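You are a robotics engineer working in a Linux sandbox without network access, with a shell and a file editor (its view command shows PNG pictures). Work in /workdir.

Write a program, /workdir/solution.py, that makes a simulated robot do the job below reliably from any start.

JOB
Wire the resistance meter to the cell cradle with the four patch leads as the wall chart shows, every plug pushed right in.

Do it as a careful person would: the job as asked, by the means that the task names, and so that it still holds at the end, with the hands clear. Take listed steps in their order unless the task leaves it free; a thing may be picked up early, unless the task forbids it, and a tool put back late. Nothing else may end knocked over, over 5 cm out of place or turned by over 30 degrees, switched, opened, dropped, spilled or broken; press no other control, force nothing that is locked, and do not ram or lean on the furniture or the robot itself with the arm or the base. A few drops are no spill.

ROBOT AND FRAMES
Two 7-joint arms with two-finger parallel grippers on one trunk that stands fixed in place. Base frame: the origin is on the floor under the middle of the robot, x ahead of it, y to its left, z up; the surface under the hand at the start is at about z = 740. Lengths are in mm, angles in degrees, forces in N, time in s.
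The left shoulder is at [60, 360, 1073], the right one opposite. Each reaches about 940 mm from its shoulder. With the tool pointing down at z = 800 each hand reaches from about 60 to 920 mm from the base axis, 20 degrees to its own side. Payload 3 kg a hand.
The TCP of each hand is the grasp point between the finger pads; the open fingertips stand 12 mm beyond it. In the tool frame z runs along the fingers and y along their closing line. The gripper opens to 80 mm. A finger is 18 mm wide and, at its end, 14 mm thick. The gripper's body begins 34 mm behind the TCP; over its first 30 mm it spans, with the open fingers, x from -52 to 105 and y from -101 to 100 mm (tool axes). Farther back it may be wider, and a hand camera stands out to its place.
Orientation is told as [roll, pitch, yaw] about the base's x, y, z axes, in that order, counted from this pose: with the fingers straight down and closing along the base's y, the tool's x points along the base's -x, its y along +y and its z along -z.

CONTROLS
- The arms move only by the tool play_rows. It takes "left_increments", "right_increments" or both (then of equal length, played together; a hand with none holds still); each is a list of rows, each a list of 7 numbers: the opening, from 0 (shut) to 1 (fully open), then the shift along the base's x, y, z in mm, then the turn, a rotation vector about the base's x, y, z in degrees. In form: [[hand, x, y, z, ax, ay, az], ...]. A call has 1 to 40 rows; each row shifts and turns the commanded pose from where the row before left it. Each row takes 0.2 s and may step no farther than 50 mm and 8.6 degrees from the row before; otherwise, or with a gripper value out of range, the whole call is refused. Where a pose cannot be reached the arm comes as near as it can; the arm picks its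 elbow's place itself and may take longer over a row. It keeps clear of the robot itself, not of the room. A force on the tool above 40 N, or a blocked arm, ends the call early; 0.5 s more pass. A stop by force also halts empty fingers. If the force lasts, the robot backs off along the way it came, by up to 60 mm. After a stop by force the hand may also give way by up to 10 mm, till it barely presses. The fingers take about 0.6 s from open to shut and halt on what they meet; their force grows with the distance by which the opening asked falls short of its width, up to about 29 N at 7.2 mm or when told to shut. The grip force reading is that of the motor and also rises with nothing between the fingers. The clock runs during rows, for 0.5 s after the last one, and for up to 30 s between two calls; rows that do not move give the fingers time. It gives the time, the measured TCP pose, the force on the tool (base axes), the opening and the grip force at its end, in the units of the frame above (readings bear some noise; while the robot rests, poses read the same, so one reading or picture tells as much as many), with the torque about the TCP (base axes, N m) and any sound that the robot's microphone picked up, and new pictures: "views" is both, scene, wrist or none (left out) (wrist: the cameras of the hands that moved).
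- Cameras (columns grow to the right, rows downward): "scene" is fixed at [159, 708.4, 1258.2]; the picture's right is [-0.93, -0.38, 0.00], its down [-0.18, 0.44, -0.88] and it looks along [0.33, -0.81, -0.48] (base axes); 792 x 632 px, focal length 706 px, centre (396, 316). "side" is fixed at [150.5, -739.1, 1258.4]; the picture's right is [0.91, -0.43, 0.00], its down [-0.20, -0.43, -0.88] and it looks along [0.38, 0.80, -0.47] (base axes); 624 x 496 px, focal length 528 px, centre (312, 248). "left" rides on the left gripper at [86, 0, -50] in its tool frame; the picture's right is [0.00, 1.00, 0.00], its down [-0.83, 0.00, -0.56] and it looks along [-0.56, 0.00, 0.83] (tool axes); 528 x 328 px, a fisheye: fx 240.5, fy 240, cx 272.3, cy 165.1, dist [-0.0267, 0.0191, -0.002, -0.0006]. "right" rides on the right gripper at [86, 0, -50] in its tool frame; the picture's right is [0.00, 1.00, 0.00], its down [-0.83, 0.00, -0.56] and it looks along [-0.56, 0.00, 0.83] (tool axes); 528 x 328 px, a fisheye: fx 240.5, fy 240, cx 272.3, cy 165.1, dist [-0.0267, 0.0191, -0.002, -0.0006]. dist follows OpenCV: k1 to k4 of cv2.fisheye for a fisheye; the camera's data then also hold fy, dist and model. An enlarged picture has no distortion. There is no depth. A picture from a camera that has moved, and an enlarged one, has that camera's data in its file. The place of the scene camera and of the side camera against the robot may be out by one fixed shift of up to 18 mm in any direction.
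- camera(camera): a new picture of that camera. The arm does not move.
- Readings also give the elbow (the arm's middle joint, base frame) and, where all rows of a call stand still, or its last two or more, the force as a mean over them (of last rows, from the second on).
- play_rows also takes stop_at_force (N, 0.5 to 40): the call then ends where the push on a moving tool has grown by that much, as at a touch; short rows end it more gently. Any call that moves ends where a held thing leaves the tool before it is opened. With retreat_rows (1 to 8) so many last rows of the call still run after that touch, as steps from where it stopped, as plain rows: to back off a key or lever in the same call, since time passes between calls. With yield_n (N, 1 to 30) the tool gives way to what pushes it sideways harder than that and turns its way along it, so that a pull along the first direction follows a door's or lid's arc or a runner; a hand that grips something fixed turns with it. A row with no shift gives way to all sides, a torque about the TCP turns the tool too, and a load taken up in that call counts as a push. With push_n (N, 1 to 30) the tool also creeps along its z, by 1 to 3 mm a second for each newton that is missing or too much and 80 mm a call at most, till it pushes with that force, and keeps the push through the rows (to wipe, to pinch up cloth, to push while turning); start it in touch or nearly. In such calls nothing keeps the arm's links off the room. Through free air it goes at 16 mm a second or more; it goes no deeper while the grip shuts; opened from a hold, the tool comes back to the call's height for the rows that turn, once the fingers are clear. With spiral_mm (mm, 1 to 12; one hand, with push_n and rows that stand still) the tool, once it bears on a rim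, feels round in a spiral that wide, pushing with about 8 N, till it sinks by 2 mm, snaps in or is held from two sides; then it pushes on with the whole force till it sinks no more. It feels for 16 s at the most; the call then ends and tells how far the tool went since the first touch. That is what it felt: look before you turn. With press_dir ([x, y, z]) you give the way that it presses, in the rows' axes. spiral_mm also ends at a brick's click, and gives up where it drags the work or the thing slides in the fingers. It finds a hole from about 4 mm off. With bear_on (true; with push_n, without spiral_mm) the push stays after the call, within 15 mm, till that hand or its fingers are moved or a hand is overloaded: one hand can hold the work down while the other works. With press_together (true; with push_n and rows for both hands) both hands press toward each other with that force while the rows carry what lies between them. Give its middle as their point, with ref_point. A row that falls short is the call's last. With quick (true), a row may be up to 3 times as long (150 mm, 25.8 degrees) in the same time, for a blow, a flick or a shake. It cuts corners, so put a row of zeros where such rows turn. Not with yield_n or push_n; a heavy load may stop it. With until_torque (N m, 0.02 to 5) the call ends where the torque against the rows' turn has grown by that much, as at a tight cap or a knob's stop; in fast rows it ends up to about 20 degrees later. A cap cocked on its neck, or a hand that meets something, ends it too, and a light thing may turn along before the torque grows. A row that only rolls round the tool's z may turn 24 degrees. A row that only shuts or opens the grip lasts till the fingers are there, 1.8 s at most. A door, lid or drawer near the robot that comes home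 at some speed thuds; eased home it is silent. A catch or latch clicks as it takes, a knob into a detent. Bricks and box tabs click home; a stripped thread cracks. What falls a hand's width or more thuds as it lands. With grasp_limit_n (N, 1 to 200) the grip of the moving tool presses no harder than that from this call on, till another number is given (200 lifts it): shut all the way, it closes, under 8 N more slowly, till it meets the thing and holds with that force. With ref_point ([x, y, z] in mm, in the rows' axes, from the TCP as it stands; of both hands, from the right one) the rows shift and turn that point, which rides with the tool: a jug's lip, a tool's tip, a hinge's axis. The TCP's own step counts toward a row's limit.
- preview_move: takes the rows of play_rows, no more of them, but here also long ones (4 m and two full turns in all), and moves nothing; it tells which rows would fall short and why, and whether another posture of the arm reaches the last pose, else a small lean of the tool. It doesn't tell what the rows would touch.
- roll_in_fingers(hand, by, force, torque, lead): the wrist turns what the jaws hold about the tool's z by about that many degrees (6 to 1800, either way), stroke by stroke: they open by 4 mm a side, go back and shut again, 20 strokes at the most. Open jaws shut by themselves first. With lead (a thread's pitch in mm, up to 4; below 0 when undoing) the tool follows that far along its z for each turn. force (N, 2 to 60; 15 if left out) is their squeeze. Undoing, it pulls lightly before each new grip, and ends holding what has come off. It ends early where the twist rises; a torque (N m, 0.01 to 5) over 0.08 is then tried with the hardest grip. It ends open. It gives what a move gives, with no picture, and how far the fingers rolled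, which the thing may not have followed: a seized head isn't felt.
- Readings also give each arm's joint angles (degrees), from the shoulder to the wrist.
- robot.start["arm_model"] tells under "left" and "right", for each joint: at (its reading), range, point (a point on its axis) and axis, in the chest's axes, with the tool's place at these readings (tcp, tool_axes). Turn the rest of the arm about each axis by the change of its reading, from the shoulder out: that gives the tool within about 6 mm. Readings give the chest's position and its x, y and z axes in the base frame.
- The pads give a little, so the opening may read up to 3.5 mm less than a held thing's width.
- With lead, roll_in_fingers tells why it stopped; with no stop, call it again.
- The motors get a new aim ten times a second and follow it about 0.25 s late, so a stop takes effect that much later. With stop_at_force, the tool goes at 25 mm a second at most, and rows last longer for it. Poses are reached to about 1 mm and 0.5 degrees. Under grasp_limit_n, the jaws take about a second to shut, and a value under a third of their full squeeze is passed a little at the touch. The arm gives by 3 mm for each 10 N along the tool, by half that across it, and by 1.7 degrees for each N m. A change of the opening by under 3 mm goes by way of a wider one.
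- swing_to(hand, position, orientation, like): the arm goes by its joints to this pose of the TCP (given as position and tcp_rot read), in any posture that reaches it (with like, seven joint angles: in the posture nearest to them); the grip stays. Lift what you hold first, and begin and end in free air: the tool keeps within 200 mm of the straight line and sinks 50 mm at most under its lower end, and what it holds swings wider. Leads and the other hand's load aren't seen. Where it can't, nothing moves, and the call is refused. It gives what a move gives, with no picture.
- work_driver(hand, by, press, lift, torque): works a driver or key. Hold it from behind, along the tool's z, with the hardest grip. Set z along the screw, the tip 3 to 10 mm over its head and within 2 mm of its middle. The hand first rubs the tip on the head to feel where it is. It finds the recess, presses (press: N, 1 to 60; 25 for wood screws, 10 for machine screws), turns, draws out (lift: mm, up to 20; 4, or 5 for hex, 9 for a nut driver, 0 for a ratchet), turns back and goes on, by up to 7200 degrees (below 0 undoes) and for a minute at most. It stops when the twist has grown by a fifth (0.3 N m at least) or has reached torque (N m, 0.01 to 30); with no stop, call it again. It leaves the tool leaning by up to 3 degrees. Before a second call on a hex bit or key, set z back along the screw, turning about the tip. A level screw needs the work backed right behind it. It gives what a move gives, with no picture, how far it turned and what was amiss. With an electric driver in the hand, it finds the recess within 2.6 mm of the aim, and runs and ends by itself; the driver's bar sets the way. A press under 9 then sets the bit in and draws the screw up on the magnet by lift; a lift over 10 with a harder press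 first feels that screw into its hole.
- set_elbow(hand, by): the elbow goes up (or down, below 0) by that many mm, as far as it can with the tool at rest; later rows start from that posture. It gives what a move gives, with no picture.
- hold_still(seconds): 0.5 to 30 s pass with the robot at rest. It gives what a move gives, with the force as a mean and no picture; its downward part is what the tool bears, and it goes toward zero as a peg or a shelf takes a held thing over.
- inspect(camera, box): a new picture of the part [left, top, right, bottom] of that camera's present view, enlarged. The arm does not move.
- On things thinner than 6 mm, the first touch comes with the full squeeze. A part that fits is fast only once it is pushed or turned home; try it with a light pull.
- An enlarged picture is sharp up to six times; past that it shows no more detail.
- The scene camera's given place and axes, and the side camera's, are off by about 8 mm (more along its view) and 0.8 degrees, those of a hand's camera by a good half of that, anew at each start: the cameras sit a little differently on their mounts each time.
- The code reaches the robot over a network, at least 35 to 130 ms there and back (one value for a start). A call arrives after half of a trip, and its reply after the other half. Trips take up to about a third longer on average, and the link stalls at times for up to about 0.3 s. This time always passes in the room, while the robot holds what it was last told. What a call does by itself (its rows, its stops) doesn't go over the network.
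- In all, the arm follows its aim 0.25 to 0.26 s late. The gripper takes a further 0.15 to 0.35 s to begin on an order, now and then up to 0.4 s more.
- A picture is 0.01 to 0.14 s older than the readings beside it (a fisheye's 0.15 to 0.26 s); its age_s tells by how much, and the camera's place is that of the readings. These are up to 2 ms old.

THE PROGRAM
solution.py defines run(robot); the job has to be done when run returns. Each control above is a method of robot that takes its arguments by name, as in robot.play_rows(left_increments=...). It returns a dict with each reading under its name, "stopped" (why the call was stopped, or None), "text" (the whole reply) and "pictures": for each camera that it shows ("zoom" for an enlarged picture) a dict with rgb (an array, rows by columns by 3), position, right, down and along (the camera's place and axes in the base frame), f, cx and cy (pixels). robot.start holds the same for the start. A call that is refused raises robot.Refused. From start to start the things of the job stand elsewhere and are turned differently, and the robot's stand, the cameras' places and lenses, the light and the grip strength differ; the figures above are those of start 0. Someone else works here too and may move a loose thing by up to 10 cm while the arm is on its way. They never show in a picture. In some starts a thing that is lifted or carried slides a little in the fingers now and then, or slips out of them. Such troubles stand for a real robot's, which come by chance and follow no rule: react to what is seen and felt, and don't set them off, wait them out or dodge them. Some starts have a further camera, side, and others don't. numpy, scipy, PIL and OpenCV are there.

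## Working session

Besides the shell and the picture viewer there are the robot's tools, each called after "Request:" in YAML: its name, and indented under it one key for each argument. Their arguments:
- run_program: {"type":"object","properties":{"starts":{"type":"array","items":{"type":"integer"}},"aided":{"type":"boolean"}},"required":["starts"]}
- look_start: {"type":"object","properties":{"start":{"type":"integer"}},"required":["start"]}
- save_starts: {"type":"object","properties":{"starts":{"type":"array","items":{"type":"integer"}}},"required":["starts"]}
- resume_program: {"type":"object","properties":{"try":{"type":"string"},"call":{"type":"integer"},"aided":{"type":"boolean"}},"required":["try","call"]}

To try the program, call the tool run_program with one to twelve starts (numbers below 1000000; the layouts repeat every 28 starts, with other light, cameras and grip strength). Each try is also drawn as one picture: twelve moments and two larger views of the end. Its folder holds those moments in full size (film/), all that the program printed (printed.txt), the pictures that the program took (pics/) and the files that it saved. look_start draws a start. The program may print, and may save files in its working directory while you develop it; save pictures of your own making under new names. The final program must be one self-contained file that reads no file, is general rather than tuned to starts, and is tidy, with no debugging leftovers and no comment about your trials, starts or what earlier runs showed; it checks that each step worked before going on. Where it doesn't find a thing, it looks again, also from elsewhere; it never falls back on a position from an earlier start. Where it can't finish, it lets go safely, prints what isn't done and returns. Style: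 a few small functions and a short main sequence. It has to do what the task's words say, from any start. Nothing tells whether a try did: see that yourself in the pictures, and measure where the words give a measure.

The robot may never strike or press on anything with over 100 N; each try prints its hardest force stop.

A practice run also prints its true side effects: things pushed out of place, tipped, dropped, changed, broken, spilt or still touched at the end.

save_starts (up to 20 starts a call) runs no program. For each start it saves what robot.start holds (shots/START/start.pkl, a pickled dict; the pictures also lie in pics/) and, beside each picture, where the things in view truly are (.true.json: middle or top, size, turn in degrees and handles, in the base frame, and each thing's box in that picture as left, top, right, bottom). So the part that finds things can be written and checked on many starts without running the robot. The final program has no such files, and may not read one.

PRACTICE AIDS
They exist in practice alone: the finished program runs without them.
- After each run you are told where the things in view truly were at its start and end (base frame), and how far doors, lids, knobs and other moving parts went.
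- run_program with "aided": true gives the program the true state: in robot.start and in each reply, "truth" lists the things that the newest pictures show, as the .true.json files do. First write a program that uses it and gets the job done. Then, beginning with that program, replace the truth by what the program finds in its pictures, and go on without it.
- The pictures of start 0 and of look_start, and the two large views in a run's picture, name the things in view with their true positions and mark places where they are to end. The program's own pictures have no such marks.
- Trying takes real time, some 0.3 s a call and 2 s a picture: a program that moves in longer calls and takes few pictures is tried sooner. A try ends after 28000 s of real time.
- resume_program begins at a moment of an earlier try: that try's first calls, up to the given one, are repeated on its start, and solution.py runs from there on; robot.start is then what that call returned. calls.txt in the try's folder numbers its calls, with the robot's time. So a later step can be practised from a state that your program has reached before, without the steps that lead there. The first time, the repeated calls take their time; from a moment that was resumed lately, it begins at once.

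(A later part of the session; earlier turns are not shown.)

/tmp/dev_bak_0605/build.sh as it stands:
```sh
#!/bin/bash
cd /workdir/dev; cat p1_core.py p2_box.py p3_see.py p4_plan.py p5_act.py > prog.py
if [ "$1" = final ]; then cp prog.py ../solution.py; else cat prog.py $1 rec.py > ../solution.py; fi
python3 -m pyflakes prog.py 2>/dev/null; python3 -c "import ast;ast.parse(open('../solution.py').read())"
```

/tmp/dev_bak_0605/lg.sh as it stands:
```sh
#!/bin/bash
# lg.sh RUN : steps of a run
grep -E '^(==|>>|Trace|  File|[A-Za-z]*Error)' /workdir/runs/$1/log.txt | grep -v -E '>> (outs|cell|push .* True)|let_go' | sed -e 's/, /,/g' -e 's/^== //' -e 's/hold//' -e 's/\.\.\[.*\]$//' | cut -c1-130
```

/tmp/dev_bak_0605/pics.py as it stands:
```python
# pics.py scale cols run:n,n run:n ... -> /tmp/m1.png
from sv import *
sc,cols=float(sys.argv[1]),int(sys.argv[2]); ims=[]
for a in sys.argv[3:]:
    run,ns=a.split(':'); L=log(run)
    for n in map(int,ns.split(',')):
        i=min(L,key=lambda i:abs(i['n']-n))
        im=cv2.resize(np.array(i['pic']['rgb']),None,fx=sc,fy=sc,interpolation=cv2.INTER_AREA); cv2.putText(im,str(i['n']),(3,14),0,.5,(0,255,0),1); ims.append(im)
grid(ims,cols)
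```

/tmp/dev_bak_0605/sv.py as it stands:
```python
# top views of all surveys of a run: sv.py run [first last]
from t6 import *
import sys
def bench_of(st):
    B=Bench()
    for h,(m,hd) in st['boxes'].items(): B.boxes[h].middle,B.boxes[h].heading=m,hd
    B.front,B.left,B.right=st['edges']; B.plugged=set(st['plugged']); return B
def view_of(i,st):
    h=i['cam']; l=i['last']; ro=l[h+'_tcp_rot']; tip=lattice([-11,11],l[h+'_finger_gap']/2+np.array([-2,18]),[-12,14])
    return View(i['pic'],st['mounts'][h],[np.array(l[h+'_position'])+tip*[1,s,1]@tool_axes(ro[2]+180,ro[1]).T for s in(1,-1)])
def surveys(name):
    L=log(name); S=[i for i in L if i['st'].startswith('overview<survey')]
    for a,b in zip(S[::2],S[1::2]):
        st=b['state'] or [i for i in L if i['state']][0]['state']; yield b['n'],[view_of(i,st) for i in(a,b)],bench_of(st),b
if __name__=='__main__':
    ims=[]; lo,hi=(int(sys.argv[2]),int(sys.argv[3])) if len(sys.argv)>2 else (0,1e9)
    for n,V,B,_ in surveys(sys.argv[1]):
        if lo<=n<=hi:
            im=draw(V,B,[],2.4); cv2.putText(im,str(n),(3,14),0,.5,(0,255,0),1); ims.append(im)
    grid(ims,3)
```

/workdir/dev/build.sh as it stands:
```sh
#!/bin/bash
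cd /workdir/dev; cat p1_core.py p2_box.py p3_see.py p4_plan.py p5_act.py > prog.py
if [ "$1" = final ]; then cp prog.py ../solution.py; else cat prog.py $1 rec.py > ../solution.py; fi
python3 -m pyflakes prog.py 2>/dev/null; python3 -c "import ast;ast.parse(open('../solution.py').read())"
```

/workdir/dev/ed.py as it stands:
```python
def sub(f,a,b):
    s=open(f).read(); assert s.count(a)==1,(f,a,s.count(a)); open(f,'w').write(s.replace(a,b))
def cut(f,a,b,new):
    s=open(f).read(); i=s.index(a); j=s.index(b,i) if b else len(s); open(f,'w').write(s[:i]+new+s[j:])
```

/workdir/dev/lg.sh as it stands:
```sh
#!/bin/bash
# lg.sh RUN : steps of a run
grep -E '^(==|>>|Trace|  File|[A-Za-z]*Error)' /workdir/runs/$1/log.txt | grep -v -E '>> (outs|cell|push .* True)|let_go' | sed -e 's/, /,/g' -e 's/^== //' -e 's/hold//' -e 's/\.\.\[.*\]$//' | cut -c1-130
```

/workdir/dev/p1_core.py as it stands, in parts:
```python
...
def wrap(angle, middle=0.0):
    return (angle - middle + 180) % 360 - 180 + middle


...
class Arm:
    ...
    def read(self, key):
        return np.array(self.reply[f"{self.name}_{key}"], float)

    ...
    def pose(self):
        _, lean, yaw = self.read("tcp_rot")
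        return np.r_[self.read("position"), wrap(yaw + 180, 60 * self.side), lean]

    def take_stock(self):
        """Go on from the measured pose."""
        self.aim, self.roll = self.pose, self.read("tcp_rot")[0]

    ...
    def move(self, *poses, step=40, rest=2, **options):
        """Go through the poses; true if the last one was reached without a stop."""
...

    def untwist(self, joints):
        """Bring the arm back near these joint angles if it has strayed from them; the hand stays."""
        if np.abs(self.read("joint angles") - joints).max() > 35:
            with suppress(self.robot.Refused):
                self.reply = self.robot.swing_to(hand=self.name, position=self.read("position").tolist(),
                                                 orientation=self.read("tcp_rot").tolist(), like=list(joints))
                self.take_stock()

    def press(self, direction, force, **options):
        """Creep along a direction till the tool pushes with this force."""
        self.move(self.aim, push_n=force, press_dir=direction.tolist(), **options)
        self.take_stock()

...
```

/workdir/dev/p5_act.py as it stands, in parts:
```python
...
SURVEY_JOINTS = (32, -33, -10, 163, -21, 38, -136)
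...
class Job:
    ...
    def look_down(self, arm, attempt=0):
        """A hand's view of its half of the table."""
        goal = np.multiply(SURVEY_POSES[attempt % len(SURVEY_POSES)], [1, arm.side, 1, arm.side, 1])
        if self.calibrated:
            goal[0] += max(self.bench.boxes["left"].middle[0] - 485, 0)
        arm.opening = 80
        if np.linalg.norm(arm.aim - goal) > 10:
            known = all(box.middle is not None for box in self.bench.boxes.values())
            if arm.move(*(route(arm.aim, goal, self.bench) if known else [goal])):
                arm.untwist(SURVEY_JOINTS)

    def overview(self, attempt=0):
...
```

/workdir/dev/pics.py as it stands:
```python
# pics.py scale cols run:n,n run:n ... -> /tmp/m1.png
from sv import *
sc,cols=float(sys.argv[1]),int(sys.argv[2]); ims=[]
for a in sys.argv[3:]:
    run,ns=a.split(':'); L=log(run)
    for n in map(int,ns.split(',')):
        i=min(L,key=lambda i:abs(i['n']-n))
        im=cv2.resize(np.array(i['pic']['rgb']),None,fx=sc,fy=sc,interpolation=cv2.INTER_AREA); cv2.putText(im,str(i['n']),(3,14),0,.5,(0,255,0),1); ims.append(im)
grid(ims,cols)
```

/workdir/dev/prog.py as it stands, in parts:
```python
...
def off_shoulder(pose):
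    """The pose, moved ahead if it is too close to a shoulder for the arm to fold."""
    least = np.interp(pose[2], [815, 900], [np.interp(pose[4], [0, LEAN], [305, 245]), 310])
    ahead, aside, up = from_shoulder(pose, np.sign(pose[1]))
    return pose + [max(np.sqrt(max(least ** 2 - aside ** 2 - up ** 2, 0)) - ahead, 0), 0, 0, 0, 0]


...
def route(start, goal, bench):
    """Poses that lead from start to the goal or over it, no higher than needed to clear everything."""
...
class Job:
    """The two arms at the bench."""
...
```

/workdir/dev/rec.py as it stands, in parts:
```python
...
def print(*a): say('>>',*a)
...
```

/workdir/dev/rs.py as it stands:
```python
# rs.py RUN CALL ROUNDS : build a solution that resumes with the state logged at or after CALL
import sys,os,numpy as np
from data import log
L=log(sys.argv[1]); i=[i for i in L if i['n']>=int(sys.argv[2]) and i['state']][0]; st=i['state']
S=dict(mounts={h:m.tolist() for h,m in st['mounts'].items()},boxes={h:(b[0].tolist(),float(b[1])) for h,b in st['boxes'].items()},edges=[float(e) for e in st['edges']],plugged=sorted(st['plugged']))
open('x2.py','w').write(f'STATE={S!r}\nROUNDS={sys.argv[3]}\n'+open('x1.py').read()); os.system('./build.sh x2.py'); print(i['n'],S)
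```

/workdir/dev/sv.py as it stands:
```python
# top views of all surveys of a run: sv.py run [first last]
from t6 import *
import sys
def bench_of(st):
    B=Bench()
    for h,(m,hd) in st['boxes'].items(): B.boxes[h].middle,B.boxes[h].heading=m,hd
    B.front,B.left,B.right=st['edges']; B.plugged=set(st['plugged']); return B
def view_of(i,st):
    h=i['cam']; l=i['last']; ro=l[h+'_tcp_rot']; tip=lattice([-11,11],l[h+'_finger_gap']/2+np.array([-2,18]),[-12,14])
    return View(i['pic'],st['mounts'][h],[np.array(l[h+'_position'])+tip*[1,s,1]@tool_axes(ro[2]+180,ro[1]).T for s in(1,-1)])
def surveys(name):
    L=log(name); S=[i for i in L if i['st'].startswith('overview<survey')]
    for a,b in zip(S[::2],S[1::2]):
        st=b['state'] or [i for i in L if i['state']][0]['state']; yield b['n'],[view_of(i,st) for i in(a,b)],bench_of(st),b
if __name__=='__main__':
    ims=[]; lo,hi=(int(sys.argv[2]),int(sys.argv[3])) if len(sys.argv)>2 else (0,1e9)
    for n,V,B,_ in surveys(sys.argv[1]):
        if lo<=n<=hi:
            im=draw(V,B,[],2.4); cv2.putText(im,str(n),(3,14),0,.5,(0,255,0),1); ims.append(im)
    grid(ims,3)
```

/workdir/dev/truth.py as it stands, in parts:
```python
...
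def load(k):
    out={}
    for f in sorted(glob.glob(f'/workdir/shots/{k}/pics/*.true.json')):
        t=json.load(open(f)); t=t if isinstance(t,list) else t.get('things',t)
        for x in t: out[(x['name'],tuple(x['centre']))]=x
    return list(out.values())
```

```bash
cd /workdir/dev; for s in 129 123 130 124 126; do echo "--- $s"; ./lg.sh 034_start$s | uniq -c | cut -c1-130; done; grep -h "STOP" ../runs/034_start126/log.txt | grep -v "as much as\|sank" | cut -c1-220
```

```text
--- 129
      1 #24 touch right cradle [402,-127,782,0,34]
      1 #45 plug_in (black,right,[305,-239,756,-74,34],s=0,o20)
      1 #69 plug_in (black,left,[339,240,756,92,34],s=0,o20)
      1 #94 plug_in (yellow,left,[396,366,756,81,34],s=0,o20)
      1 #117 plug_in (yellow,right,[318,-138,756,-67,34],s=0,o20)
      1 #141 shift_plug (red,right,[368,-168,755,-96,-15],s=13,o76) [328,-167,795,-100,-15]
      1 #166 press_again right yellow 8.5
      1 >> the right hand did not get to [ 432. -145.  835.]
      1 #180 press_again right yellow 9.5
      1 >> the right hand did not get to [ 431. -145.  835.]
      1 #194 press_again right yellow 12.0
      1 >> the right hand did not get to [ 428. -145.  835.]
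      1 #208 press_again right yellow 14.0
      1 >> the right hand did not get to [ 426. -145.  835.]
      1 #222 press_again right yellow 17.5
      1 >> the right hand did not get to [ 423. -145.  835.]
      1 #236 press_again right yellow 17.5
      1 >> the right hand did not get to [ 423. -145.  835.]
      1 #250 press_again right yellow 17.5
      1 >> the right hand did not get to [ 423. -145.  835.]
      1 #264 press_again right yellow 17.5
      1 >> the right hand did not get to [ 423. -145.  835.]
      1 #278 press_again right yellow 17.5
      1 >> the right hand did not get to [ 423. -145.  835.]
      1 #292 press_again right yellow 2.5
      1 >> the right hand did not get to [ 438. -145.  835.]
      1 #306 press_again right black 17.5
      1 >> the right hand did not get to [423. -73. 835.]
      1 #320 press_again right black 17.5
      1 >> the right hand did not get to [423. -73. 835.]
      1 #334 shift_plug (red,left,[442,329,755,84,15],s=13,o20) [336,302,795,90,15]
      1 #361 shift_plug (blue,left,[375,171,757,110,-15],s=535,o76) [343,-231,1277,80,-59]
      1 >> the left hand did not get to [ 343.  330. 1277.]
      1 #389 press_again right yellow 3.0
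      1 >> the right hand did not get to [ 437. -145.  835.]
      1 #403 press_again right yellow 3.0
      1 >> the right hand did not get to [ 437. -145.  835.]
      1 #417 press_again right yellow 3.0
      1 >> the right hand did not get to [ 437. -145.  835.]
      1 #431 press_again right yellow 3.5
      1 >> the right hand did not get to [ 437. -145.  835.]
      1 #445 press_again right yellow 3.0
      1 >> the right hand did not get to [ 437. -145.  835.]
      1 #459 press_again right yellow 3.0
      1 >> the right hand did not get to [ 437. -145.  835.]
      1 #474 press_again right yellow 2.5
      1 >> the right hand did not get to [ 438. -145.  835.]
      1 #488 shift_plug (blue,left,[375,161,757,108,-15],s=527,o32) [323,-216,1277,80,-59]
      1 >> the left hand did not get to [ 323.  330. 1277.]
      1 #514 press_again right yellow 4.0
      1 >> the right hand did not get to [ 436. -145.  835.]
      1 #528 press_again right yellow 5.0
      1 >> the right hand did not get to [ 435. -145.  835.]
      1 #542 press_again right yellow 5.0
      1 >> the right hand did not get to [ 435. -145.  835.]
      1 #556 press_again right yellow 4.5
      1 >> push again 4.002098445848286
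      1 >> push again 0.40022484151615
      1 #579 unhook cradle (blue,left,[375,165,757,112,-15],s=13,o20) [328,107,797,100,-15]
      1 #587 touch right cradle [484,-176,849,-90,-8]
      1 #614 plug_in (red,left,[334,307,756,104,34],s=0,o20)
      1 #636 plug_in (red,right,[310,-152,756,-118,34],s=0,o60)
      1 #660 shift_plug (blue,right,[520,-310,755,-84,15],s=13,o20) [336,-302,795,-90,15]
      1 >> the right hand did not get to [ 336. -302.  795.]
      1 #679 unhook cradle (blue,right,[520,-318,755,-78,15],s=13,o20) [336,-302,795,-90,15]
      1 #686 touch left cradle [478,-79,849,92,-8]
      1 #713 plug_in (blue,right,[334,-299,756,-90,34],s=0,o20)
      1 >> push cradle False 3.5
      1 #734 press_again right blue 3
      1 >> push again 0.40177143801386184
      1 #748 plug_in (blue,left,[304,124,756,133,34],s=0,o20)
--- 123
      1 #24 touch right cradle [424,-149,782,1,34]
      1 #43 plug_in (red,left,[343,265,756,94,34],s=0,o20)
      1 #67 plug_in (red,right,[375,-270,756,-82,34],s=0,o20)
      1 #90 plug_in (yellow,right,[286,-331,756,-89,34],s=0,o20)
      1 #112 plug_in (yellow,left,[275,171,756,96,34],s=0,o20)
      1 #136 shift_plug (black,left,[493,218,757,86,-15],s=13,o20) [337,167,797,90,-15]
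      1 >> the left hand did not get to [337. 167. 797.]
      1 #153 unhook meter (black,left,[497,223,757,76,-15],s=13,o20) [329,167,797,100,-15]
      1 #160 touch right meter [449,20,849,-90,-8]
      1 #182 shift_plug (black,right,[438,-282,755,-85,-15],s=5,o60) [336,-265,795,-80,-15]
      1 #200 plug_in (black,left,[325,172,756,118,34],s=0,o20)
      1 #223 plug_in (black,right,[328,-257,756,-104,34],s=0,o20)
      1 #247 shift_plug (blue,left,[486,292,755,82,15],s=527,o20) [337,-305,1275,90,-29]
      1 #269 plug_in (blue,right,[333,-316,756,-89,34],s=0,o20)
      1 #291 plug_in (blue,left,[334,195,756,36,34],s=0,o20)
--- 130
      1 #28 unhook cradle (blue,right,[518,-357,755,-76,15],s=5,o76) [337,-310,795,-100,15]
      1 #36 touch left cradle [484,-131,849,90,-8]
      1 #59 touch right cradle [440,-218,782,-2,34]
      1 #77 plug_in (yellow,left,[278,252,756,92,34],s=0,o20)
      1 #105 plug_in (yellow,right,[289,-274,756,-60,34],s=0,o20)
      1 #131 shift_plug (black,right,[331,-215,757,-78,15],s=13,o32) [278,-167,797,-100,15]
      1 >> the black plug is not where it was
      1 #142 shift_plug (blue,right,[341,-298,755,-98,15],s=527,o20) [336,185,1275,-90,-29]
      1 #164 shift_plug (black,right,[328,-209,757,-96,15],s=13,o32) [278,-167,797,-100,15]
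      1 #184 shift_plug (black,right,[281,-167,757,-101,15],s=13,o20) [298,-182,797,-100,15]
      1 #203 plug_in (black,left,[416,293,756,94,34],s=0,o20)
      1 #228 shift_plug (black,right,[317,-180,757,-90,15],s=5,o20) [337,-325,797,-100,15]
      1 #247 plug_in (black,right,[343,-297,756,-94,34],s=0,o20)
      1 #272 shift_plug (blue,left,[318,195,757,63,15],s=13,o20) [296,197,797,90,15]
      1 #292 plug_in (blue,left,[299,188,756,82,34],s=0,o20)
      1 #316 shift_plug (blue,right,[312,-261,755,-24,-15],s=13,o20) [334,-257,795,-80,-15]
      1 #334 plug_in (blue,right,[332,-253,756,-50,34],s=0,o20)
      1 #359 shift_plug (red,left,[337,308,755,86,15],s=527,o20) [336,-305,1275,90,-29]
      1 #380 plug_in (red,right,[344,-318,756,-86,34],s=0,o20)
      1 #403 plug_in (red,left,[325,176,756,54,34],s=0,o20)
--- 124
      1 #24 touch right cradle [408,-64,782,-5,34]
      1 #39 touch right cradle [436,-124,782,-3,34]
      1 #58 unhook cradle (blue,right,[469,-231,755,-112,15],s=13,o20) [338,-182,795,-100,15]
      1 #66 touch left cradle [484,-11,849,90,-8]
      1 #89 touch right cradle [438,-124,782,-3,34]
      1 #107 plug_in (yellow,right,[285,-228,756,-91,34],s=0,o20)
      1 #130 plug_in (yellow,left,[278,274,756,95,34],s=0,o20)
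      1 #153 shift_plug (blue,right,[338,-186,755,-91,15],s=527,o20) [316,245,1275,-90,-29]
      1 #176 plug_in (blue,right,[312,-243,756,-82,34],s=0,o20)
      1 >> push cradle False 8.2
      1 #197 press_again right blue 3
      1 >> push again 5.79928680671785
      1 >> push again 0.39915073329577694
      1 #219 plug_in (blue,left,[305,230,756,66,34],s=0,o20)
      1 #242 shift_plug (red,right,[366,-122,757,-84,-15],s=13,o60) [306,-92,797,-90,-15]
      1 #260 plug_in (red,left,[327,387,756,100,34],s=0,o20)
      1 #282 plug_in (red,right,[300,-90,756,-96,34],s=0,o20)
      1 #305 shift_plug (black,left,[422,320,753,89,0],s=13,o20) [336,272,793,90,0]
      1 #326 shift_plug (black,right,[404,-178,755,-90,-15],s=13,o20) [336,-167,795,-90,-15]
      1 #345 plug_in (black,right,[323,-157,756,-100,34],s=0,o44)
      1 #370 plug_in (black,left,[331,270,756,113,34],s=0,o20)
--- 126
      1 #24 touch right cradle [418,-172,782,1,34]
      1 #45 plug_in (black,left,[363,201,756,83,34],s=0,o20)
      1 #71 plug_in (black,right,[290,-299,756,-97,34],s=0,o20)
      1 #95 plug_in (yellow,left,[332,299,756,86,34],s=0,o20)
      1 #119 plug_in (yellow,right,[282,-232,756,-48,34],s=0,o20)
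      1 #142 shift_plug (blue,left,[430,194,757,86,-15],s=13,o20) [335,152,797,90,-15]
      1 #162 plug_in (blue,right,[369,-302,756,-95,34],s=0,o76)
      1 #184 plug_in (blue,left,[330,156,756,134,34],s=0,o20)
      1 #207 shift_plug (red,left,[415,280,755,92,15],s=13,o20) [335,242,795,90,15]
      1 #225 shift_plug (red,right,[351,-229,755,-106,15],s=13,o20) [325,-212,795,-90,15]
      1 #245 plug_in (red,left,[333,250,756,119,34],s=0,o20)
      1 #268 plug_in (red,right,[321,-207,756,-96,34],s=0,o20)
#275 t666 r [320.9,-206.2,755.1] h-96 l34 F[-1,-1,5] g11.1 q[-81,-32,132,154,8,33,-43] e1312 grip<take<plug_in  STOP  F passed its limit at 40 N (the readings are from after the
#276 t667 r [320.9,-206.1,755.1] h-96 l34 F[0,0,0] g10.6 q[-81,-32,132,154,8,33,-43] e1314 grip<take<plug_in  STOP  the held thing left the tool; the commanded pose is now the
```

```bash
cd /workdir/dev; awk '/== #141/,/== #194/' ../runs/034_start129/log.txt | cut -c1-330 | sed 's/np.float64//g'; grep -E "^>> cell" ../runs/034_start129/log.txt | awk '{printf $3" "}'; python3 pics.py 0.7 3 034_start129:141,166,180,222,292,334,389,556,579
```

```text
== #141 shift_plug hold(red,right,[368, -168, 755, -96, -15],s=13,o76) [328, -167, 795, -100, -15]..[328, -167, 755, -100, -15]
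#142 t341 l [399.9,610.3,955.5] h60 l20 F[1,-1,0] g80.4 q[-11,-17,-29,159,-44,22,-121] e1395 work_with<take<shift_plug  
#143 t345 r [367.6,-168.7,809.4] h-96 l-15 F[0,0,0] g76.0 q[-2,10,39,160,65,5,-112] e1372 travel<take<shift_plug  
#144 t348 r [368.0,-168.7,769.6] h-96 l-15 F[0,0,0] g76.0 q[-13,26,49,156,71,-8,-124] e1334 take<shift_plug  
#145 t351 r [367.3,-168.1,755.3] h-96 l-15 F[0,0,0] g76.0 q[-17,33,52,154,68,-14,-125] e1311 take<shift_plug  
#146 t352 r [367.3,-168.0,755.2] h-96 l-15 F[0,0,0] g11.3 q[-17,33,52,154,68,-14,-125] e1311 grip<take<shift_plug  
#147 t354 r [367.3,-168.0,755.2] h-96 l-15 F[0,0,0] g11.0 q[-17,33,52,154,68,-14,-125] e1311 grip<take<shift_plug  
#148 t356 r [367.6,-169.3,799.2] h-96 l-15 F[0,0,0] g11.0 q[-4,13,42,159,67,3,-116] e1364 carry<lay_down<shift_plug  
#149 t359 r [329.4,-167.4,795.0] h-100 l-15 F[0,0,0] g11.0 q[-6,16,49,157,100,-2,-139] e1362 travel<carry<lay_down  
#150 t360 r [328.0,-167.7,785.1] h-100 l-15 F[0,0,0] g10.9 q[-2,19,44,153,115,-4,-156] e1353 lay_down<shift_plug  
#151 t361 r [328.0,-167.1,770.2] h-100 l-15 F[1,0,0] g10.9 q[9,20,32,151,121,-1,-163] e1347 put_down<lay_down<shift_plug  
#152 t363 r [328.7,-167.6,756.8] h-100 l-15 F[0,0,0] g10.9 q[16,22,25,149,126,1,-168] e1338 put_down<lay_down<shift_plug  
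#153 t365 r [328.6,-167.8,756.7] h-100 l-15 F[0,0,0] g19.5 q[16,22,24,149,126,1,-168] e1338 grip<put_down<lay_down  
#154 t366 r [328.4,-166.6,808.3] h-100 l-15 F[0,1,0] g19.5 q[-25,24,68,155,107,-13,-150] e1348 put_down<lay_down<shift_plug  
#155 t367 r [345.7,-174.9,853.4] h-76 l-8 F[0,0,0] g79.8 q[-31,31,72,141,135,-33,-208] e1328 look_down<overview<survey  
#156 t371 l [407.0,198.6,996.4] h-0 l14 F[0,-1,0] g80.4 q[38,-29,-13,162,-22,35,-138] e1388 look_down<overview<survey  
#157 pic left overview<survey
#158 pic right overview<survey
>> cell 0.0
>> outs {('right', 'yellow'): (8.0), ('left', 'black'): (-2.0), ('left', 'yellow'): (-0.5), ('right', 'black'): (17.5)}
#159 t373 r [345.1,-176.0,852.7] h-76 l-8 F[-1,0,0] g79.8 q[-32,32,72,141,135,-33,-208] e1329 look_down<overview<survey  
#160 t375 l [418.5,289.4,1029.3] h20 l16 F[0,0,0] g80.4 q[25,-38,-12,163,-25,42,-129] e1372 look_down<overview<survey  
#161 pic left overview<survey
#162 pic right overview<survey
>> cell 0.0
>> outs {('right', 'yellow'): (8.0), ('left', 'black'): (-2.0), ('left', 'yellow'): (-0.5), ('right', 'black'): (17.5)}
#163 t377 r [345.1,-175.9,851.7] h-76 l-8 F[0,-1,-1] g79.8 q[-31,32,72,141,135,-33,-208] e1329 look_down<overview<survey  
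#164 t379 l [427.3,149.9,1060.3] h-0 l14 F[0,-1,0] g80.4 q[40,-27,-9,151,-16,45,-137] e1392 look_down<overview<survey  
#165 pic left overview<survey
#166 pic right overview<survey
>> cell 0.0
>> outs {('right', 'yellow'): (8.5), ('left', 'black'): (-2.0), ('left', 'yellow'): (-0.5), ('right', 'black'): (17.5)}
== #166 press_again right yellow 8.5
#167 t385 l [399.4,611.5,950.0] h60 l20 F[0,0,0] g80.4 q[-9,-16,-32,159,-46,21,-120] e1395 work_with<take_plugged<press_again  
#168 t387 r [345.2,-175.1,850.3] h-75 l-8 F[0,0,0] g20.2 q[-31,32,71,141,134,-33,-208] e1327 travel<take_plugged<press_again  
>> the right hand did not get to [ 432. -145.  835.]
== #168 let_go
#169 t388 r [345.2,-175.1,850.3] h-75 l-8 F[1,0,-1] g79.6 q[-31,32,71,141,134,-33,-208] e1327 look_down<overview<survey  
#170 t392 l [404.4,200.5,997.7] h0 l14 F[0,-1,0] g80.4 q[38,-30,-14,163,-23,36,-137] e1387 look_down<overview<survey  
#171 pic left overview<survey
#172 pic right overview<survey
>> cell 0.0
>> outs {('right', 'yellow'): (9.5), ('left', 'black'): (-2.0), ('left', 'yellow'): (-1.0), ('right', 'black'): (14.0)}
#173 t394 r [344.6,-176.8,850.4] h-75 l-7 F[0,0,0] g79.6 q[-31,32,71,141,134,-33,-208] e1329 look_down<overview<survey  
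#174 t396 l [418.1,290.8,1029.2] h20 l16 F[0,1,0] g80.4 q[26,-38,-14,163,-26,43,-128] e1374 look_down<overview<survey  
#175 pic left overview<survey
#176 pic right overview<survey
>> cell 0.0
>> outs {('right', 'yellow'): (9.5), ('left', 'black'): (-2.0), ('left', 'yellow'): (-1.0), ('right', 'black'): (14.0)}
#177 t398 r [344.7,-176.6,850.4] h-75 l-7 F[-1,0,0] g79.6 q[-31,32,71,141,134,-33,-208] e1328 look_down<overview<survey  
#178 t400 l [430.1,148.4,1057.5] h0 l14 F[0,-1,0] g80.4 q[42,-26,-11,151,-17,45,-136] e1391 look_down<overview<survey  
#179 pic left overview<survey
#180 pic right overview<survey
>> cell 0.0
>> outs {('right', 'yellow'): (9.5), ('left', 'black'): (-2.0), ('left', 'yellow'): (-1.0), ('right', 'black'): (14.0)}
== #180 press_again right yellow 9.5
#181 t406 l [397.8,610.8,948.4] h60 l20 F[0,0,0] g80.4 q[-8,-16,-32,160,-46,21,-120] e1397 work_with<take_plugged<press_again  
#182 t407 r [343.9,-175.5,847.8] h-74 l-8 F[0,0,0] g19.6 q[-30,32,71,141,133,-33,-208] e1328 travel<take_plugged<press_again  
>> the right hand did not get to [ 431. -145.  835.]
== #182 let_go
#183 t409 r [343.3,-175.1,847.7] h-74 l-7 F[-1,0,1] g79.6 q[-30,32,71,141,133,-34,-208] e1327 look_down<overview<survey  
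#184 t412 l [405.1,199.6,997.9] h0 l14 F[0,-1,0] g80.4 q[39,-30,-15,163,-24,36,-136] e1387 look_down<overview<survey  
#185 pic left overview<survey
#186 pic right overview<survey
>> cell 0.0
>> outs {('right', 'yellow'): (12.0), ('left', 'black'): (-1.5), ('left', 'yellow'): (0.0), ('right', 'black'): (16.0)}
#187 t414 r [343.3,-176.5,849.3] h-74 l-7 F[0,0,1] g79.6 q[-30,32,71,141,133,-33,-208] e1327 look_down<overview<survey  
#188 t416 l [420.0,290.1,1027.2] h20 l16 F[0,0,1] g80.4 q[28,-37,-15,163,-27,43,-127] e1372 look_down<overview<survey  
#189 pic left overview<survey
#190 pic right overview<survey
>> cell 0.0
>> outs {('right', 'yellow'): (12.0), ('left', 'black'): (-1.5), ('left', 'yellow'): (0.0), ('right', 'black'): (16.0)}
#191 t419 r [342.7,-176.7,848.4] h-74 l-7 F[1,0,0] g79.6 q[-30,32,71,142,133,-33,-208] e1329 look_down<overview<survey  
#192 t421 l [427.7,148.7,1056.8] h0 l14 F[0,0,0] g80.4 q[44,-27,-12,151,-18,45,-135] e1392 look_down<overview<survey  
#193 pic left overview<survey
#194 pic right overview<survey
>> cell 0.0
>> outs {('right', 'yellow'): (12.0), ('left', 'black'): (-1.5), ('left', 'yellow'): (0.0), ('right', 'black'): (16.0)}
== #194 press_again right yellow 12.0
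1.5 1.4 1.3 1.4 1.1 0.0 0.0 0.0 0.0 0.0 0.0 0.0 0.0 0.0 0.0 0.0 0.0 0.0 0.0 0.0 0.0 0.0 0.0 0.0 0.0 0.0 0.0 0.0 0.0 0.0 0.0 0.0 0.0 0.0 0.0 0.0 0.0 0.0 0.0 0.0 0.0 0.0 0.0 0.0 0.0 0.0 0.0 0.0 0.0 0.0 0.0 0.0 0.0 0.0 0.0 0.0 0.0 0.0 0.0 0.0 0.0 0.0 0.0 0.0 0.0 0.0 0.0 0.0 0.0 0.0 0.0 0.0 0.0 0.0 0.0 0.0 0.0 0.0 0.0 0.0 0.0 0.0 0.0 2.6 3.1 3.0 2.8 2.3 1.1 1.7 1.9 
```

```bash
cd /workdir/dev; cat > /tmp/e.py <<'E'
from ed import *
f='p5_act.py'
sub(f,'''            if arm.move(*(route(arm.aim, goal, self.bench) if known else [goal])):
                arm.untwist(SURVEY_JOINTS)
''','''            if not arm.move(*(route(arm.aim, goal, self.bench) if known else [goal])):
                arm.move(off_shoulder(np.r_[arm.aim[:2], goal[2], arm.aim[3:]]))
            if arm.aim[2] > goal[2] - 50:
                arm.untwist(goal, SURVEY_JOINTS)
''')
f='p1_core.py'
cut(f,'    def untwist(self','    def press(self','''    def untwist(self, pose, joints):
        """Swing through free air to a pose with about these joint angles, if the arm has strayed from them."""
        if np.abs(self.read("joint angles") - joints).max() > 35:
            with suppress(self.robot.Refused):
                self.reply = self.robot.swing_to(hand=self.name, position=pose[:3].tolist(), like=list(joints),
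                                                 orientation=[0, float(pose[4]), float(wrap(pose[3] - 180))])
                self.take_stock()

''')
E
PYTHONPATH=. python3 /tmp/e.py; grep -h -B1 "untwist<" ../runs/034_start*/log.txt | cut -c1-130 | head -60; python3 rs.py 034_start129 141 2
```

```text
#46 t110 r [452.5,-199.5,1000.0] h0 l14 F[0,0,0] g79.9 q[-27,-33,54,155,34,37,-181] e1364 look_down<overview<survey  
#47 t113 r [452.6,-199.4,1000.1] h0 l14 F[0,1,0] g79.9 q[39,-22,-17,156,-21,34,-142] e1396 untwist<look_down<overview  
--
#70 t171 l [452.0,200.6,1001.1] h-0 l14 F[0,1,0] g80.3 q[-9,-25,35,156,15,33,-167] e1388 look_down<overview<survey  
#71 t173 l [452.2,200.5,1001.1] h0 l14 F[-1,0,1] g80.3 q[39,-22,-17,156,-21,34,-142] e1397 untwist<look_down<overview  
--
#117 t315 l [452.3,200.0,1000.3] h-0 l14 F[0,1,0] g80.1 q[-10,-26,36,156,16,33,-168] e1390 look_down<overview<survey  
#118 t318 l [452.6,199.8,1000.1] h0 l14 F[0,0,0] g80.1 q[39,-22,-17,156,-21,34,-141] e1393 untwist<look_down<overview  
--
#225 t583 r [452.5,-198.4,999.1] h0 l14 F[0,-1,0] g80.0 q[-119,26,140,154,-36,38,-130] e1386 look_down<overview<survey  
#226 t589 r [452.4,-198.5,999.0] h0 l14 F[0,0,0] g80.0 q[38,-21,-16,156,-21,34,-141] e1394 untwist<look_down<overview  
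--
#249 t651 l [454.5,200.7,999.0] h-0 l14 F[0,1,0] g79.4 q[-117,26,138,154,-38,38,-130] e1383 look_down<overview<survey  
#250 t656 l [454.5,200.7,999.1] h0 l14 F[-1,1,0] g79.4 q[39,-21,-17,156,-21,33,-141] e1396 untwist<look_down<overview  
--
#272 t715 l [453.7,198.3,1000.5] h-0 l14 F[0,0,0] g79.8 q[-6,-24,31,156,12,32,-165] e1390 look_down<overview<survey  
#273 t717 l [453.8,198.1,1000.7] h0 l14 F[0,1,0] g79.8 q[39,-22,-17,156,-21,33,-141] e1396 untwist<look_down<overview  
--
#86 t198 r [406.4,-199.8,1000.1] h0 l14 F[0,0,0] g79.9 q[-2,-34,32,163,19,35,-167] e1376 look_down<overview<survey  
#87 t200 r [406.0,-199.5,1000.2] h0 l14 F[0,0,0] g79.9 q[36,-30,-11,163,-20,35,-139] e1390 untwist<look_down<overview  
--
#109 t254 r [406.5,-200.3,1000.0] h0 l14 F[0,0,0] g79.9 q[-2,-33,32,163,18,35,-166] e1374 look_down<overview<survey  
#110 t256 r [406.7,-200.1,1000.3] h0 l14 F[0,0,1] g79.9 q[36,-30,-11,163,-20,36,-139] e1389 untwist<look_down<overview  
--
#172 t412 l [406.0,202.5,999.6] h0 l14 F[0,0,0] g79.6 q[-6,-35,36,163,23,36,-170] e1370 look_down<overview<survey  
#173 t414 l [406.2,202.2,999.4] h0 l14 F[0,0,-1] g79.6 q[35,-30,-11,163,-20,36,-139] e1386 untwist<look_down<overview  
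--
#193 t467 l [405.7,199.7,1000.0] h0 l14 F[0,1,0] g80.2 q[-8,-36,40,162,27,37,-172] e1365 look_down<overview<survey  
#194 t470 l [406.0,199.8,1000.2] h0 l14 F[0,0,0] g80.2 q[36,-30,-11,163,-20,35,-139] e1390 untwist<look_down<overview  
--
#217 t525 r [405.7,-199.8,1000.8] h0 l14 F[0,-1,0] g79.9 q[4,-32,26,163,13,35,-162] e1379 look_down<overview<survey  
#218 t527 r [405.9,-199.6,1001.1] h0 l14 F[0,0,0] g79.9 q[36,-30,-11,163,-20,36,-139] e1386 untwist<look_down<overview  
--
#262 t659 r [406.2,-200.5,1000.4] h0 l14 F[0,-1,0] g80.1 q[-13,-38,44,162,32,39,-176] e1360 look_down<overview<survey  
#263 t661 r [406.0,-200.4,1000.6] h0 l14 F[0,0,1] g80.1 q[36,-30,-12,163,-20,36,-139] e1388 untwist<look_down<overview  
--
#285 t718 r [405.0,-199.7,1000.5] h0 l14 F[0,0,0] g79.6 q[-102,47,126,159,-57,54,-113] e1324 look_down<overview<survey  
#286 t723 r [405.3,-199.2,1000.9] h0 l14 F[0,1,0] g79.6 q[36,-30,-11,163,-20,36,-139] e1388 untwist<look_down<overview  
--
#309 t780 l [406.6,200.0,1000.4] h-0 l14 F[0,1,0] g80.0 q[1,-33,28,163,15,35,-164] e1378 look_down<overview<survey  
#310 t782 l [407.0,199.9,1000.9] h0 l14 F[1,0,0] g80.0 q[36,-30,-11,162,-20,36,-139] e1388 untwist<look_down<overview  
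--
#47 t117 r [404.4,-200.3,1001.3] h0 l14 F[0,0,0] g80.0 q[-9,-37,40,163,28,37,-173] e1363 look_down<overview<survey  
#48 t119 r [404.4,-200.0,1001.1] h0 l14 F[0,0,0] g80.0 q[36,-30,-11,163,-20,36,-139] e1391 untwist<look_down<overview  
--
#70 t177 l [405.3,199.4,999.0] h-0 l14 F[0,1,0] g80.1 q[-102,46,126,159,-56,54,-114] e1327 look_down<overview<survey  
#71 t183 l [405.0,199.3,998.7] h-0 l14 F[0,-1,-1] g80.1 q[36,-30,-11,163,-20,35,-139] e1386 untwist<look_down<overview  
--
#155 t416 l [404.6,199.5,1001.0] h-0 l14 F[0,0,0] g79.6 q[-35,-63,65,158,61,60,-196] e1250 look_down<overview<survey  
#156 t419 l [403.9,199.2,1000.4] h0 l14 F[0,0,0] g79.6 q[36,-30,-11,163,-20,35,-138] e1389 untwist<look_down<overview  
--
#198 t528 l [404.7,199.5,999.7] h-0 l14 F[0,1,0] g80.1 q[-9,-37,40,162,28,38,-173] e1364 look_down<overview<survey  
#199 t531 l [404.9,199.7,999.6] h0 l14 F[-1,0,1] g80.1 q[36,-30,-11,163,-20,35,-139] e1388 untwist<look_down<overview  
--
#260 t717 l [405.0,199.6,999.7] h0 l14 F[0,1,0] g79.9 q[-117,36,141,161,-43,44,-122] e1365 look_down<overview<survey  
#261 t722 l [404.8,199.6,999.6] h0 l14 F[-1,0,0] g79.9 q[36,-30,-10,163,-20,36,-138] e1387 untwist<look_down<overview  
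--
#283 t773 r [404.4,-200.3,1000.2] h-0 l14 F[0,0,0] g80.1 q[-13,-39,45,162,32,39,-176] e1355 look_down<overview<survey  
#284 t775 r [404.8,-200.6,1000.0] h-0 l14 F[0,0,0] g80.1 q[36,-30,-11,163,-20,36,-138] e1384 untwist<look_down<overview  
--
141 {'mounts': {'left': [3.320156343133222, 1.594174249595892, -2.389202001376325, -0.29852662857373324, -0.3853387885586975, 0.04670967949449031], 'right': [-2.7509537376985658, 3.5123100507110934, 9.182304411432366, -0.4070264046411719, 0.5547413551998438, -0.18119110247925233]}, 'boxes': {'left': ([485.56142323475643, 118.90753428751957, 785.0], 0.07165064326467077), 'right': ([485.2946459127453, -126.60629964935309, 785.0], 0.042963047609731575)}, 'edges': [251.0, 529.0, -363.84757369424415], 'plugged': [('left', 'black'), ('left', 'yellow'), ('right', 'black'), ('right', 'yellow')]}
```

Request:
resume_program:
  try: "034_start129"
  call: 155
  aided: true

```text
start 129: the program ran to its end; ended at 429 s after 49 calls; force stops 0; side effects: none; picture: runs/035_start129/film.png
truly, at the start (base frame, mm): red patch lead middle [421.0, 86.0, 742.0]; red banana plug middle [442.0, 344.0, 746.0], turned -5.0 degrees; red banana plug middle [396.0, -172.0, 746.0], turned -5.0 degrees; yellow patch lead middle [355.0, 120.0, 742.0]; yellow banana plug middle [397.0, 373.0, 746.0], turned -9.0 degrees; yellow banana plug middle [320.0, -133.0, 746.0], turned -1.0 degrees; blue patch lead middle [468.0, -62.0, 743.0]; blue banana plug middle [400.0, 183.0, 746.0], turned 27.0 degrees; blue banana plug middle [499.0, -318.0, 746.0], turned 6.0 degrees; black patch lead middle [309.0, -1.0, 744.0]; black banana plug middle [338.0, 249.0, 746.0], turned -1.0 degrees; black banana plug middle [306.0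, -248.0, 746.0], turned 17.0 degrees; blue relay middle [513.0, -393.0, 773.0], turned -90.0 degrees; cell cradle middle [493.0, -127.0, 795.0], turned -90.0 degrees; blue relay middle [463.0, -393.0, 773.0], turned -90.0 degrees; blue relay middle [513.0, -457.0, 773.0], turned -90.0 degrees
truly, at the end (base frame, mm): red patch lead middle [400.0, 78.0, 744.0]; red banana plug middle [441.0, 331.0, 746.0], turned -7.0 degrees; red banana plug middle [327.0, -170.0, 746.0], turned -13.0 degrees; yellow patch lead middle [375.0, -22.0, 758.0]; yellow banana plug middle [474.0, 138.0, 785.0], turned -90.0 degrees; yellow banana plug middle [475.0, -145.0, 786.0], turned 89.0 degrees; blue patch lead middle [484.0, -64.0, 743.0]; blue banana plug middle [404.0, 175.0, 746.0], turned 19.0 degrees; blue banana plug middle [499.0, -318.0, 746.0], turned -4.0 degrees; black patch lead middle [340.0, -17.0, 762.0]; black banana plug middle [474.0, 66.0, 785.0], turned -90.0 degrees; black banana plug middle [474.0, -73.0, 785.0], turned 90.0 degrees; cell cradle middle [536.0, -127.0, 795.0], turned -90.0 degrees; orange blade fuse middle [383.0, -393.0, 765.0], turned -90.0 degrees; red blade fuse middle [420.0, -393.0, 765.0], turned -90.0 degrees; blue relay middle [463.0, -393.0, 773.0], turned -90.0 degrees
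```

```bash
cd /workdir/dev; head -16 ../runs/035_start129/log.txt | cut -c1-200;  ./lg.sh 035_start129; awk '/== #334/,/== #389/' ../runs/034_start129/log.txt | cut -c1-200 | grep -v "outs\|cell" | sed -n 22,50p
```

```text
#1 t368 r [345.5,-174.9,852.4] h-76 l-8 F[1,0,0] g80.0 q[-31,31,71,141,135,-33,-208] e1329 look_down<overview<survey  
#2 t369 r [344.7,-174.8,855.3] h-76 l-8 F[0,0,1] g80.0 q[-32,31,72,141,135,-33,-208] e1331 look_down<overview<survey  
#3 t372 l [404.6,199.7,999.9] h0 l14 F[0,-1,0] g79.9 q[38,-30,-13,163,-22,36,-138] e1389 look_down<overview<survey  
#4 pic left overview<survey
#5 pic right overview<survey
>> cell 0.0
>> outs {('left', 'yellow'): np.float64(0.5), ('right', 'black'): np.float64(17.0), ('left', 'black'): np.float64(-1.0), ('right', 'yellow'): np.float64(8.5)}
#6 t375 r [343.7,-174.2,855.3] h-76 l-8 F[0,0,0] g80.0 q[-32,31,72,141,135,-33,-208] e1330 look_down<overview<survey  
#7 t376 r [343.6,-174.3,858.4] h-76 l-8 F[1,0,0] g80.0 q[-33,31,73,141,136,-33,-208] e1329 look_down<overview<survey  
#8 t377 l [420.0,289.1,1027.9] h20 l16 F[0,1,0] g79.9 q[25,-37,-12,163,-24,42,-129] e1372 look_down<overview<survey  
#9 pic left overview<survey
#10 pic right overview<survey
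>> cell 0.0
>> outs {('left', 'yellow'): np.float64(0.5), ('right', 'black'): np.float64(17.0), ('left', 'black'): np.float64(-1.0), ('right', 'yellow'): np.float64(8.5)}
#11 t381 r [343.3,-173.9,857.6] h-76 l-8 F[0,0,0] g80.0 q[-32,31,73,141,136,-33,-208] e1332 look_down<overview<survey  
#12 t381 r [342.3,-173.9,860.5] h-76 l-8 F[0,-1,0] g80.0 q[-34,31,74,141,136,-33,-208] e1335 look_down<overview<survey  
#15 press_again right black 17.0
>> the right hand did not get to [423. -73. 835.]
#32 press_again right black 12.0
>> the right hand did not get to [428. -73. 835.]
#355 t669 l [421.3,290.2,1029.0] h20 l16 F[0,0,0] g79.7 q[46,-42,-33,161,-42,51,-116] e1355 look_down<overview<survey  
#356 pic left overview<survey
#357 pic right overview<survey
#358 t672 r [324.2,-183.2,835.6] h-64 l-2 F[0,-1,0] g80.3 q[-22,29,67,145,129,-33,-208] e1337 look_down<overview<survey  
#359 t674 l [430.9,147.7,1060.6] h0 l14 F[0,-1,0] g79.7 q[65,-30,-32,149,-31,50,-125] e1383 look_down<overview<survey  
#360 pic left overview<survey
#361 pic right overview<survey
== #361 shift_plug hold(blue,left,[375, 171, 757, 110, -15],s=535,o76) [343, -231, 1277, 80, -59]..[430, 262, 757, 80, -15]
#362 t678 r [324.5,-191.7,835.8] h-64 l-1 F[0,0,0] g80.3 q[-24,29,67,146,128,-33,-209] e1337 work_with<take<shift_plug  
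#363 t682 l [377.9,168.8,832.2] h110 l-15 F[0,0,0] g76.1 q[74,5,-35,160,72,11,-100] e1382 travel<take<shift_plug  
#364 t684 l [375.2,171.7,812.2] h110 l-15 F[0,0,0] g76.1 q[72,10,-32,157,87,13,-113] e1374 travel<take<shift_plug  
#365 t687 l [375.3,173.0,773.5] h110 l-15 F[0,0,0] g76.1 q[73,21,-32,152,102,18,-127] e1345 take<shift_plug  
#366 t688 l [375.0,171.5,770.7] h110 l-15 F[0,0,0] g76.1 q[73,21,-32,152,103,18,-127] e1340 take<shift_plug  
#367 t689 l [376.1,171.3,771.8] h110 l-15 F[0,0,0] g76.1 q[73,21,-32,152,103,18,-127] e1343 take<shift_plug  
#368 t692 l [375.4,170.1,757.4] h110 l-15 F[-2,1,5] g76.0 q[73,25,-31,150,107,20,-130] e1331 take<shift_plug  STOP  F changed by as much as was asked; the commanded pose now l
#369 t694 l [376.0,170.1,757.1] h110 l-16 F[0,1,2] g10.9 q[73,25,-31,150,108,20,-131] e1331 grip<take<shift_plug  
#370 t694 l [375.5,170.4,756.9] h110 l-15 F[1,1,2] g10.4 q[73,25,-31,150,107,20,-130] e1331 grip<take<shift_plug  
#371 t697 l [375.8,169.6,799.1] h110 l-15 F[1,-2,-1] g10.4 q[73,14,-32,155,94,14,-119] e1360 carry<lay_down<shift_plug  
#372 t698 l [375.7,173.2,810.5] h109 l-16 F[2,-4,-1] g10.5 q[73,11,-33,156,91,14,-119] e1370 travel<carry<lay_down  STOP  F changed by as much as was asked; the commanded pose now l
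>> the left hand did not get to [ 343.  330. 1277.]
== #372 let_go
#373 t700 l [375.5,170.8,829.3] h110 l-15 F[4,-6,-2] g10.9 q[74,5,-34,160,76,11,-104] e1383 let_go  
#374 t703 l [374.8,172.0,771.3] h110 l-15 F[0,1,0] g10.9 q[71,21,-29,152,103,17,-127] e1342 put_down<let_go  
#375 t705 l [374.8,173.5,761.0] h110 l-15 F[-1,0,0] g10.8 q[70,23,-29,151,106,18,-130] e1338 put_down<let_go  STOP  F changed by as much as was asked; the commanded pose now l
#376 t706 l [374.8,173.4,761.0] h110 l-15 F[0,0,0] g19.4 q[70,23,-29,151,106,18,-130] e1338 grip<put_down<let_go  
#377 t707 l [375.3,172.5,811.4] h110 l-15 F[0,0,1] g19.4 q[71,10,-30,157,88,12,-115] e1370 put_down<let_go  
#378 t712 l [404.8,200.8,999.8] h0 l14 F[0,0,0] g79.9 q[55,-34,-32,161,-37,41,-128] e1374 look_down<overview<survey  
#379 t712 r [324.9,-191.5,835.8] h-64 l-1 F[0,1,0] g80.3 q[-24,29,67,146,128,-33,-209] e1334 look_down<overview<survey  
#380 pic left overview<survey
```

```bash
cd /workdir/dev; cat > x3.py <<'E'
def run(robot):
    job=Job(robot); arm=job.arms['right']
    def pv(name,*poses):
        rows,_=arm.rows(poses,40)
        print(name, robot.preview_move(right_increments=rows[:40])['text'][:600])
    a=arm.aim
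    pv('up',np.r_[a[:2],1000,a[3:]])
    pv('up+out',np.r_[a[0]+60,a[1],1000,a[3]-30,a[4]])
    pv('back then up',np.r_[a[:3],a[3]-30,a[4]],np.r_[a[0]+60,a[1],1000,a[3]-30,a[4]])
    pv('lean then up',np.r_[a[:3],a[3],a[4]+20],np.r_[a[0]+60,a[1],1000,a[3],a[4]+20])
    pv('lean- then up',np.r_[a[:3],a[3],a[4]-15],np.r_[a[0]+60,a[1],1000,a[3],a[4]-15])
    arm.reply=robot.set_elbow(hand='right',by=100); arm.take_stock(); a=arm.aim
    pv('up',np.r_[a[:2],1000,a[3:]])
    pv('goal',np.r_[a[:2],900,a[3:]],np.r_[405,-200,1000,0,14])
    arm.move(np.r_[a[:2],900,a[3:]],np.r_[405,-200,1000,0,14])
E
./build.sh x3.py; python3 -c "
import pickle,glob
f=sorted(glob.glob('/workdir/shots/*/start.pkl'))[0]; s=pickle.load(open(f,'rb')); m=s['arm_model']['right']
print([ (j['range']) for j in m['joints']] if 'joints' in m else m)"
```

```text
{'at': [3.4, -1.9, 1.1, 117.07, 0.04, 64.83, 4.45], 'range': [[-164.0, 164.0], [-99.0, 99.0], [-164.0, 164.0], [6.0, 174.0], [-164.0, 164.0], [-33.0, 179.0], [-209.0, 119.0]], 'point': [[60.0, -360.0, 0.0], [60.0, -360.0, 0.0], [49.5, -360.6, 315.8], [131.7, -354.2, 318.6], [513.2, -324.2, 229.9], [513.2, -324.2, 229.9], [600.9, -317.4, 122.9]], 'axis': [[0.0, 0.0, 1.0], [-0.0593, 0.9982, 0.0], [-0.0331, -0.002, 0.9995], [-0.0784, 0.9969, -0.0006], [0.9022, 0.0706, -0.4254], [-0.0781, 0.997, 0.0], [-0.0001, 0.0, -1.0]], 'slides': [False, False, False, False, False, False, False], 'tcp': [600.9, -317.4, 22.9], 'tool_axes': [[-1.0, -0.0004, 0.0001], [-0.0004, 1.0, 0.0], [-0.0001, 0.0, -1.0]]}
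```

Request:
resume_program:
  try: "034_start129"
  call: 155

```text
start 129: the program ran to its end; ended at 369 s after 9 calls; force stops 0; side effects: none; picture: runs/036_start129/film.png
truly, at the start (base frame, mm): red patch lead middle [421.0, 86.0, 742.0]; red banana plug middle [442.0, 344.0, 746.0], turned -5.0 degrees; red banana plug middle [396.0, -172.0, 746.0], turned -5.0 degrees; yellow patch lead middle [355.0, 120.0, 742.0]; yellow banana plug middle [397.0, 373.0, 746.0], turned -9.0 degrees; yellow banana plug middle [320.0, -133.0, 746.0], turned -1.0 degrees; blue patch lead middle [468.0, -62.0, 743.0]; blue banana plug middle [400.0, 183.0, 746.0], turned 27.0 degrees; blue banana plug middle [499.0, -318.0, 746.0], turned 6.0 degrees; black patch lead middle [309.0, -1.0, 744.0]; black banana plug middle [338.0, 249.0, 746.0], turned -1.0 degrees; black banana plug middle [306.0, -248.0, 746.0], turned 17.0 degrees; blue relay middle [513.0, -393.0, 773.0], turned -90.0 degrees; cell cradle middle [493.0, -127.0, 795.0], turned -90.0 degrees; blue relay middle [463.0, -393.0, 773.0], turned -90.0 degrees; blue relay middle [513.0, -457.0, 773.0], turned -90.0 degrees
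truly, at the end (base frame, mm): red patch lead middle [400.0, 78.0, 744.0]; red banana plug middle [441.0, 331.0, 746.0], turned -7.0 degrees; red banana plug middle [327.0, -170.0, 746.0], turned -13.0 degrees; yellow patch lead middle [375.0, -22.0, 758.0]; yellow banana plug middle [474.0, 138.0, 785.0], turned -90.0 degrees; yellow banana plug middle [475.0, -145.0, 786.0], turned 89.0 degrees; blue patch lead middle [484.0, -64.0, 743.0]; blue banana plug middle [404.0, 175.0, 746.0], turned 19.0 degrees; blue banana plug middle [499.0, -318.0, 746.0], turned -4.0 degrees; black patch lead middle [340.0, -17.0, 762.0]; black banana plug middle [474.0, 66.0, 785.0], turned -90.0 degrees; black banana plug middle [474.0, -73.0, 785.0], turned 90.0 degrees; cell cradle middle [536.0, -127.0, 795.0], turned -90.0 degrees; orange blade fuse middle [383.0, -393.0, 765.0], turned -90.0 degrees; red blade fuse middle [420.0, -393.0, 765.0], turned -90.0 degrees; blue relay middle [463.0, -393.0, 773.0], turned -90.0 degrees
```

```bash
cd /workdir/dev; grep -v "^#.*preview" ../runs/036_start129/log.txt | cut -c1-700
```

```text
>> up right hand would fall short: row 1, 2, 3, 4 (row 1: joint 6, 7 at its end (1 is at the shoulder); short by 33.0 mm and 1.0 degrees; another posture of the arm reaches the last pose)
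>> up+out right hand would fall short: row 1, 2, 3, 4 (row 1: joint 6, 7 at its end (1 is at the shoulder); short by 32.0 mm and 5.0 degrees; another posture of the arm reaches the last pose)
>> back then up right hand would fall short: row 6, 7, 8 (row 6: joint 5, 6, 7 at its end (1 is at the shoulder); short by 19.0 mm and 0.0 degrees; another posture of the arm reaches the last pose)
>> lean then up right hand would fall short: row 1, 2, 3, 4, 5, 6, 7 (row 1: joint 6, 7 at its end (1 is at the shoulder); short by 1.0 mm and 3.0 degrees; another posture of the arm reaches the last pose)
>> lean- then up right hand would fall short: row 3, 4, 5, 6 (row 3: joint 6, 7 at its end (1 is at the shoulder); short by 40.0 mm and 0.0 degrees; another posture of the arm reaches the last pose)
#6 t368 r [345.5,-174.6,853.5] h-76 l-8 F[0,0,0] g80.0 q[-31,31,72,141,135,-33,-208] e1327   
>> up right hand would fall short: row 1, 2, 3, 4 (row 1: joint 6, 7 at its end (1 is at the shoulder); short by 33.0 mm and 1.0 degrees; another posture of the arm reaches the last pose)
>> goal right hand would fall short: row 1, 2, 3, 4, 5, 6, 7, 8, 9, 10, 11, 12 (row 1: joint 6, 7 at its end (1 is at the shoulder); short by 20.0 mm and 1.0 degrees; another posture of the arm reaches the last pose)
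#9 t369 r [345.4,-174.7,856.5] h-76 l-8 F[1,0,0] g80.0 q[-32,31,72,141,136,-33,-208] e1329   
```

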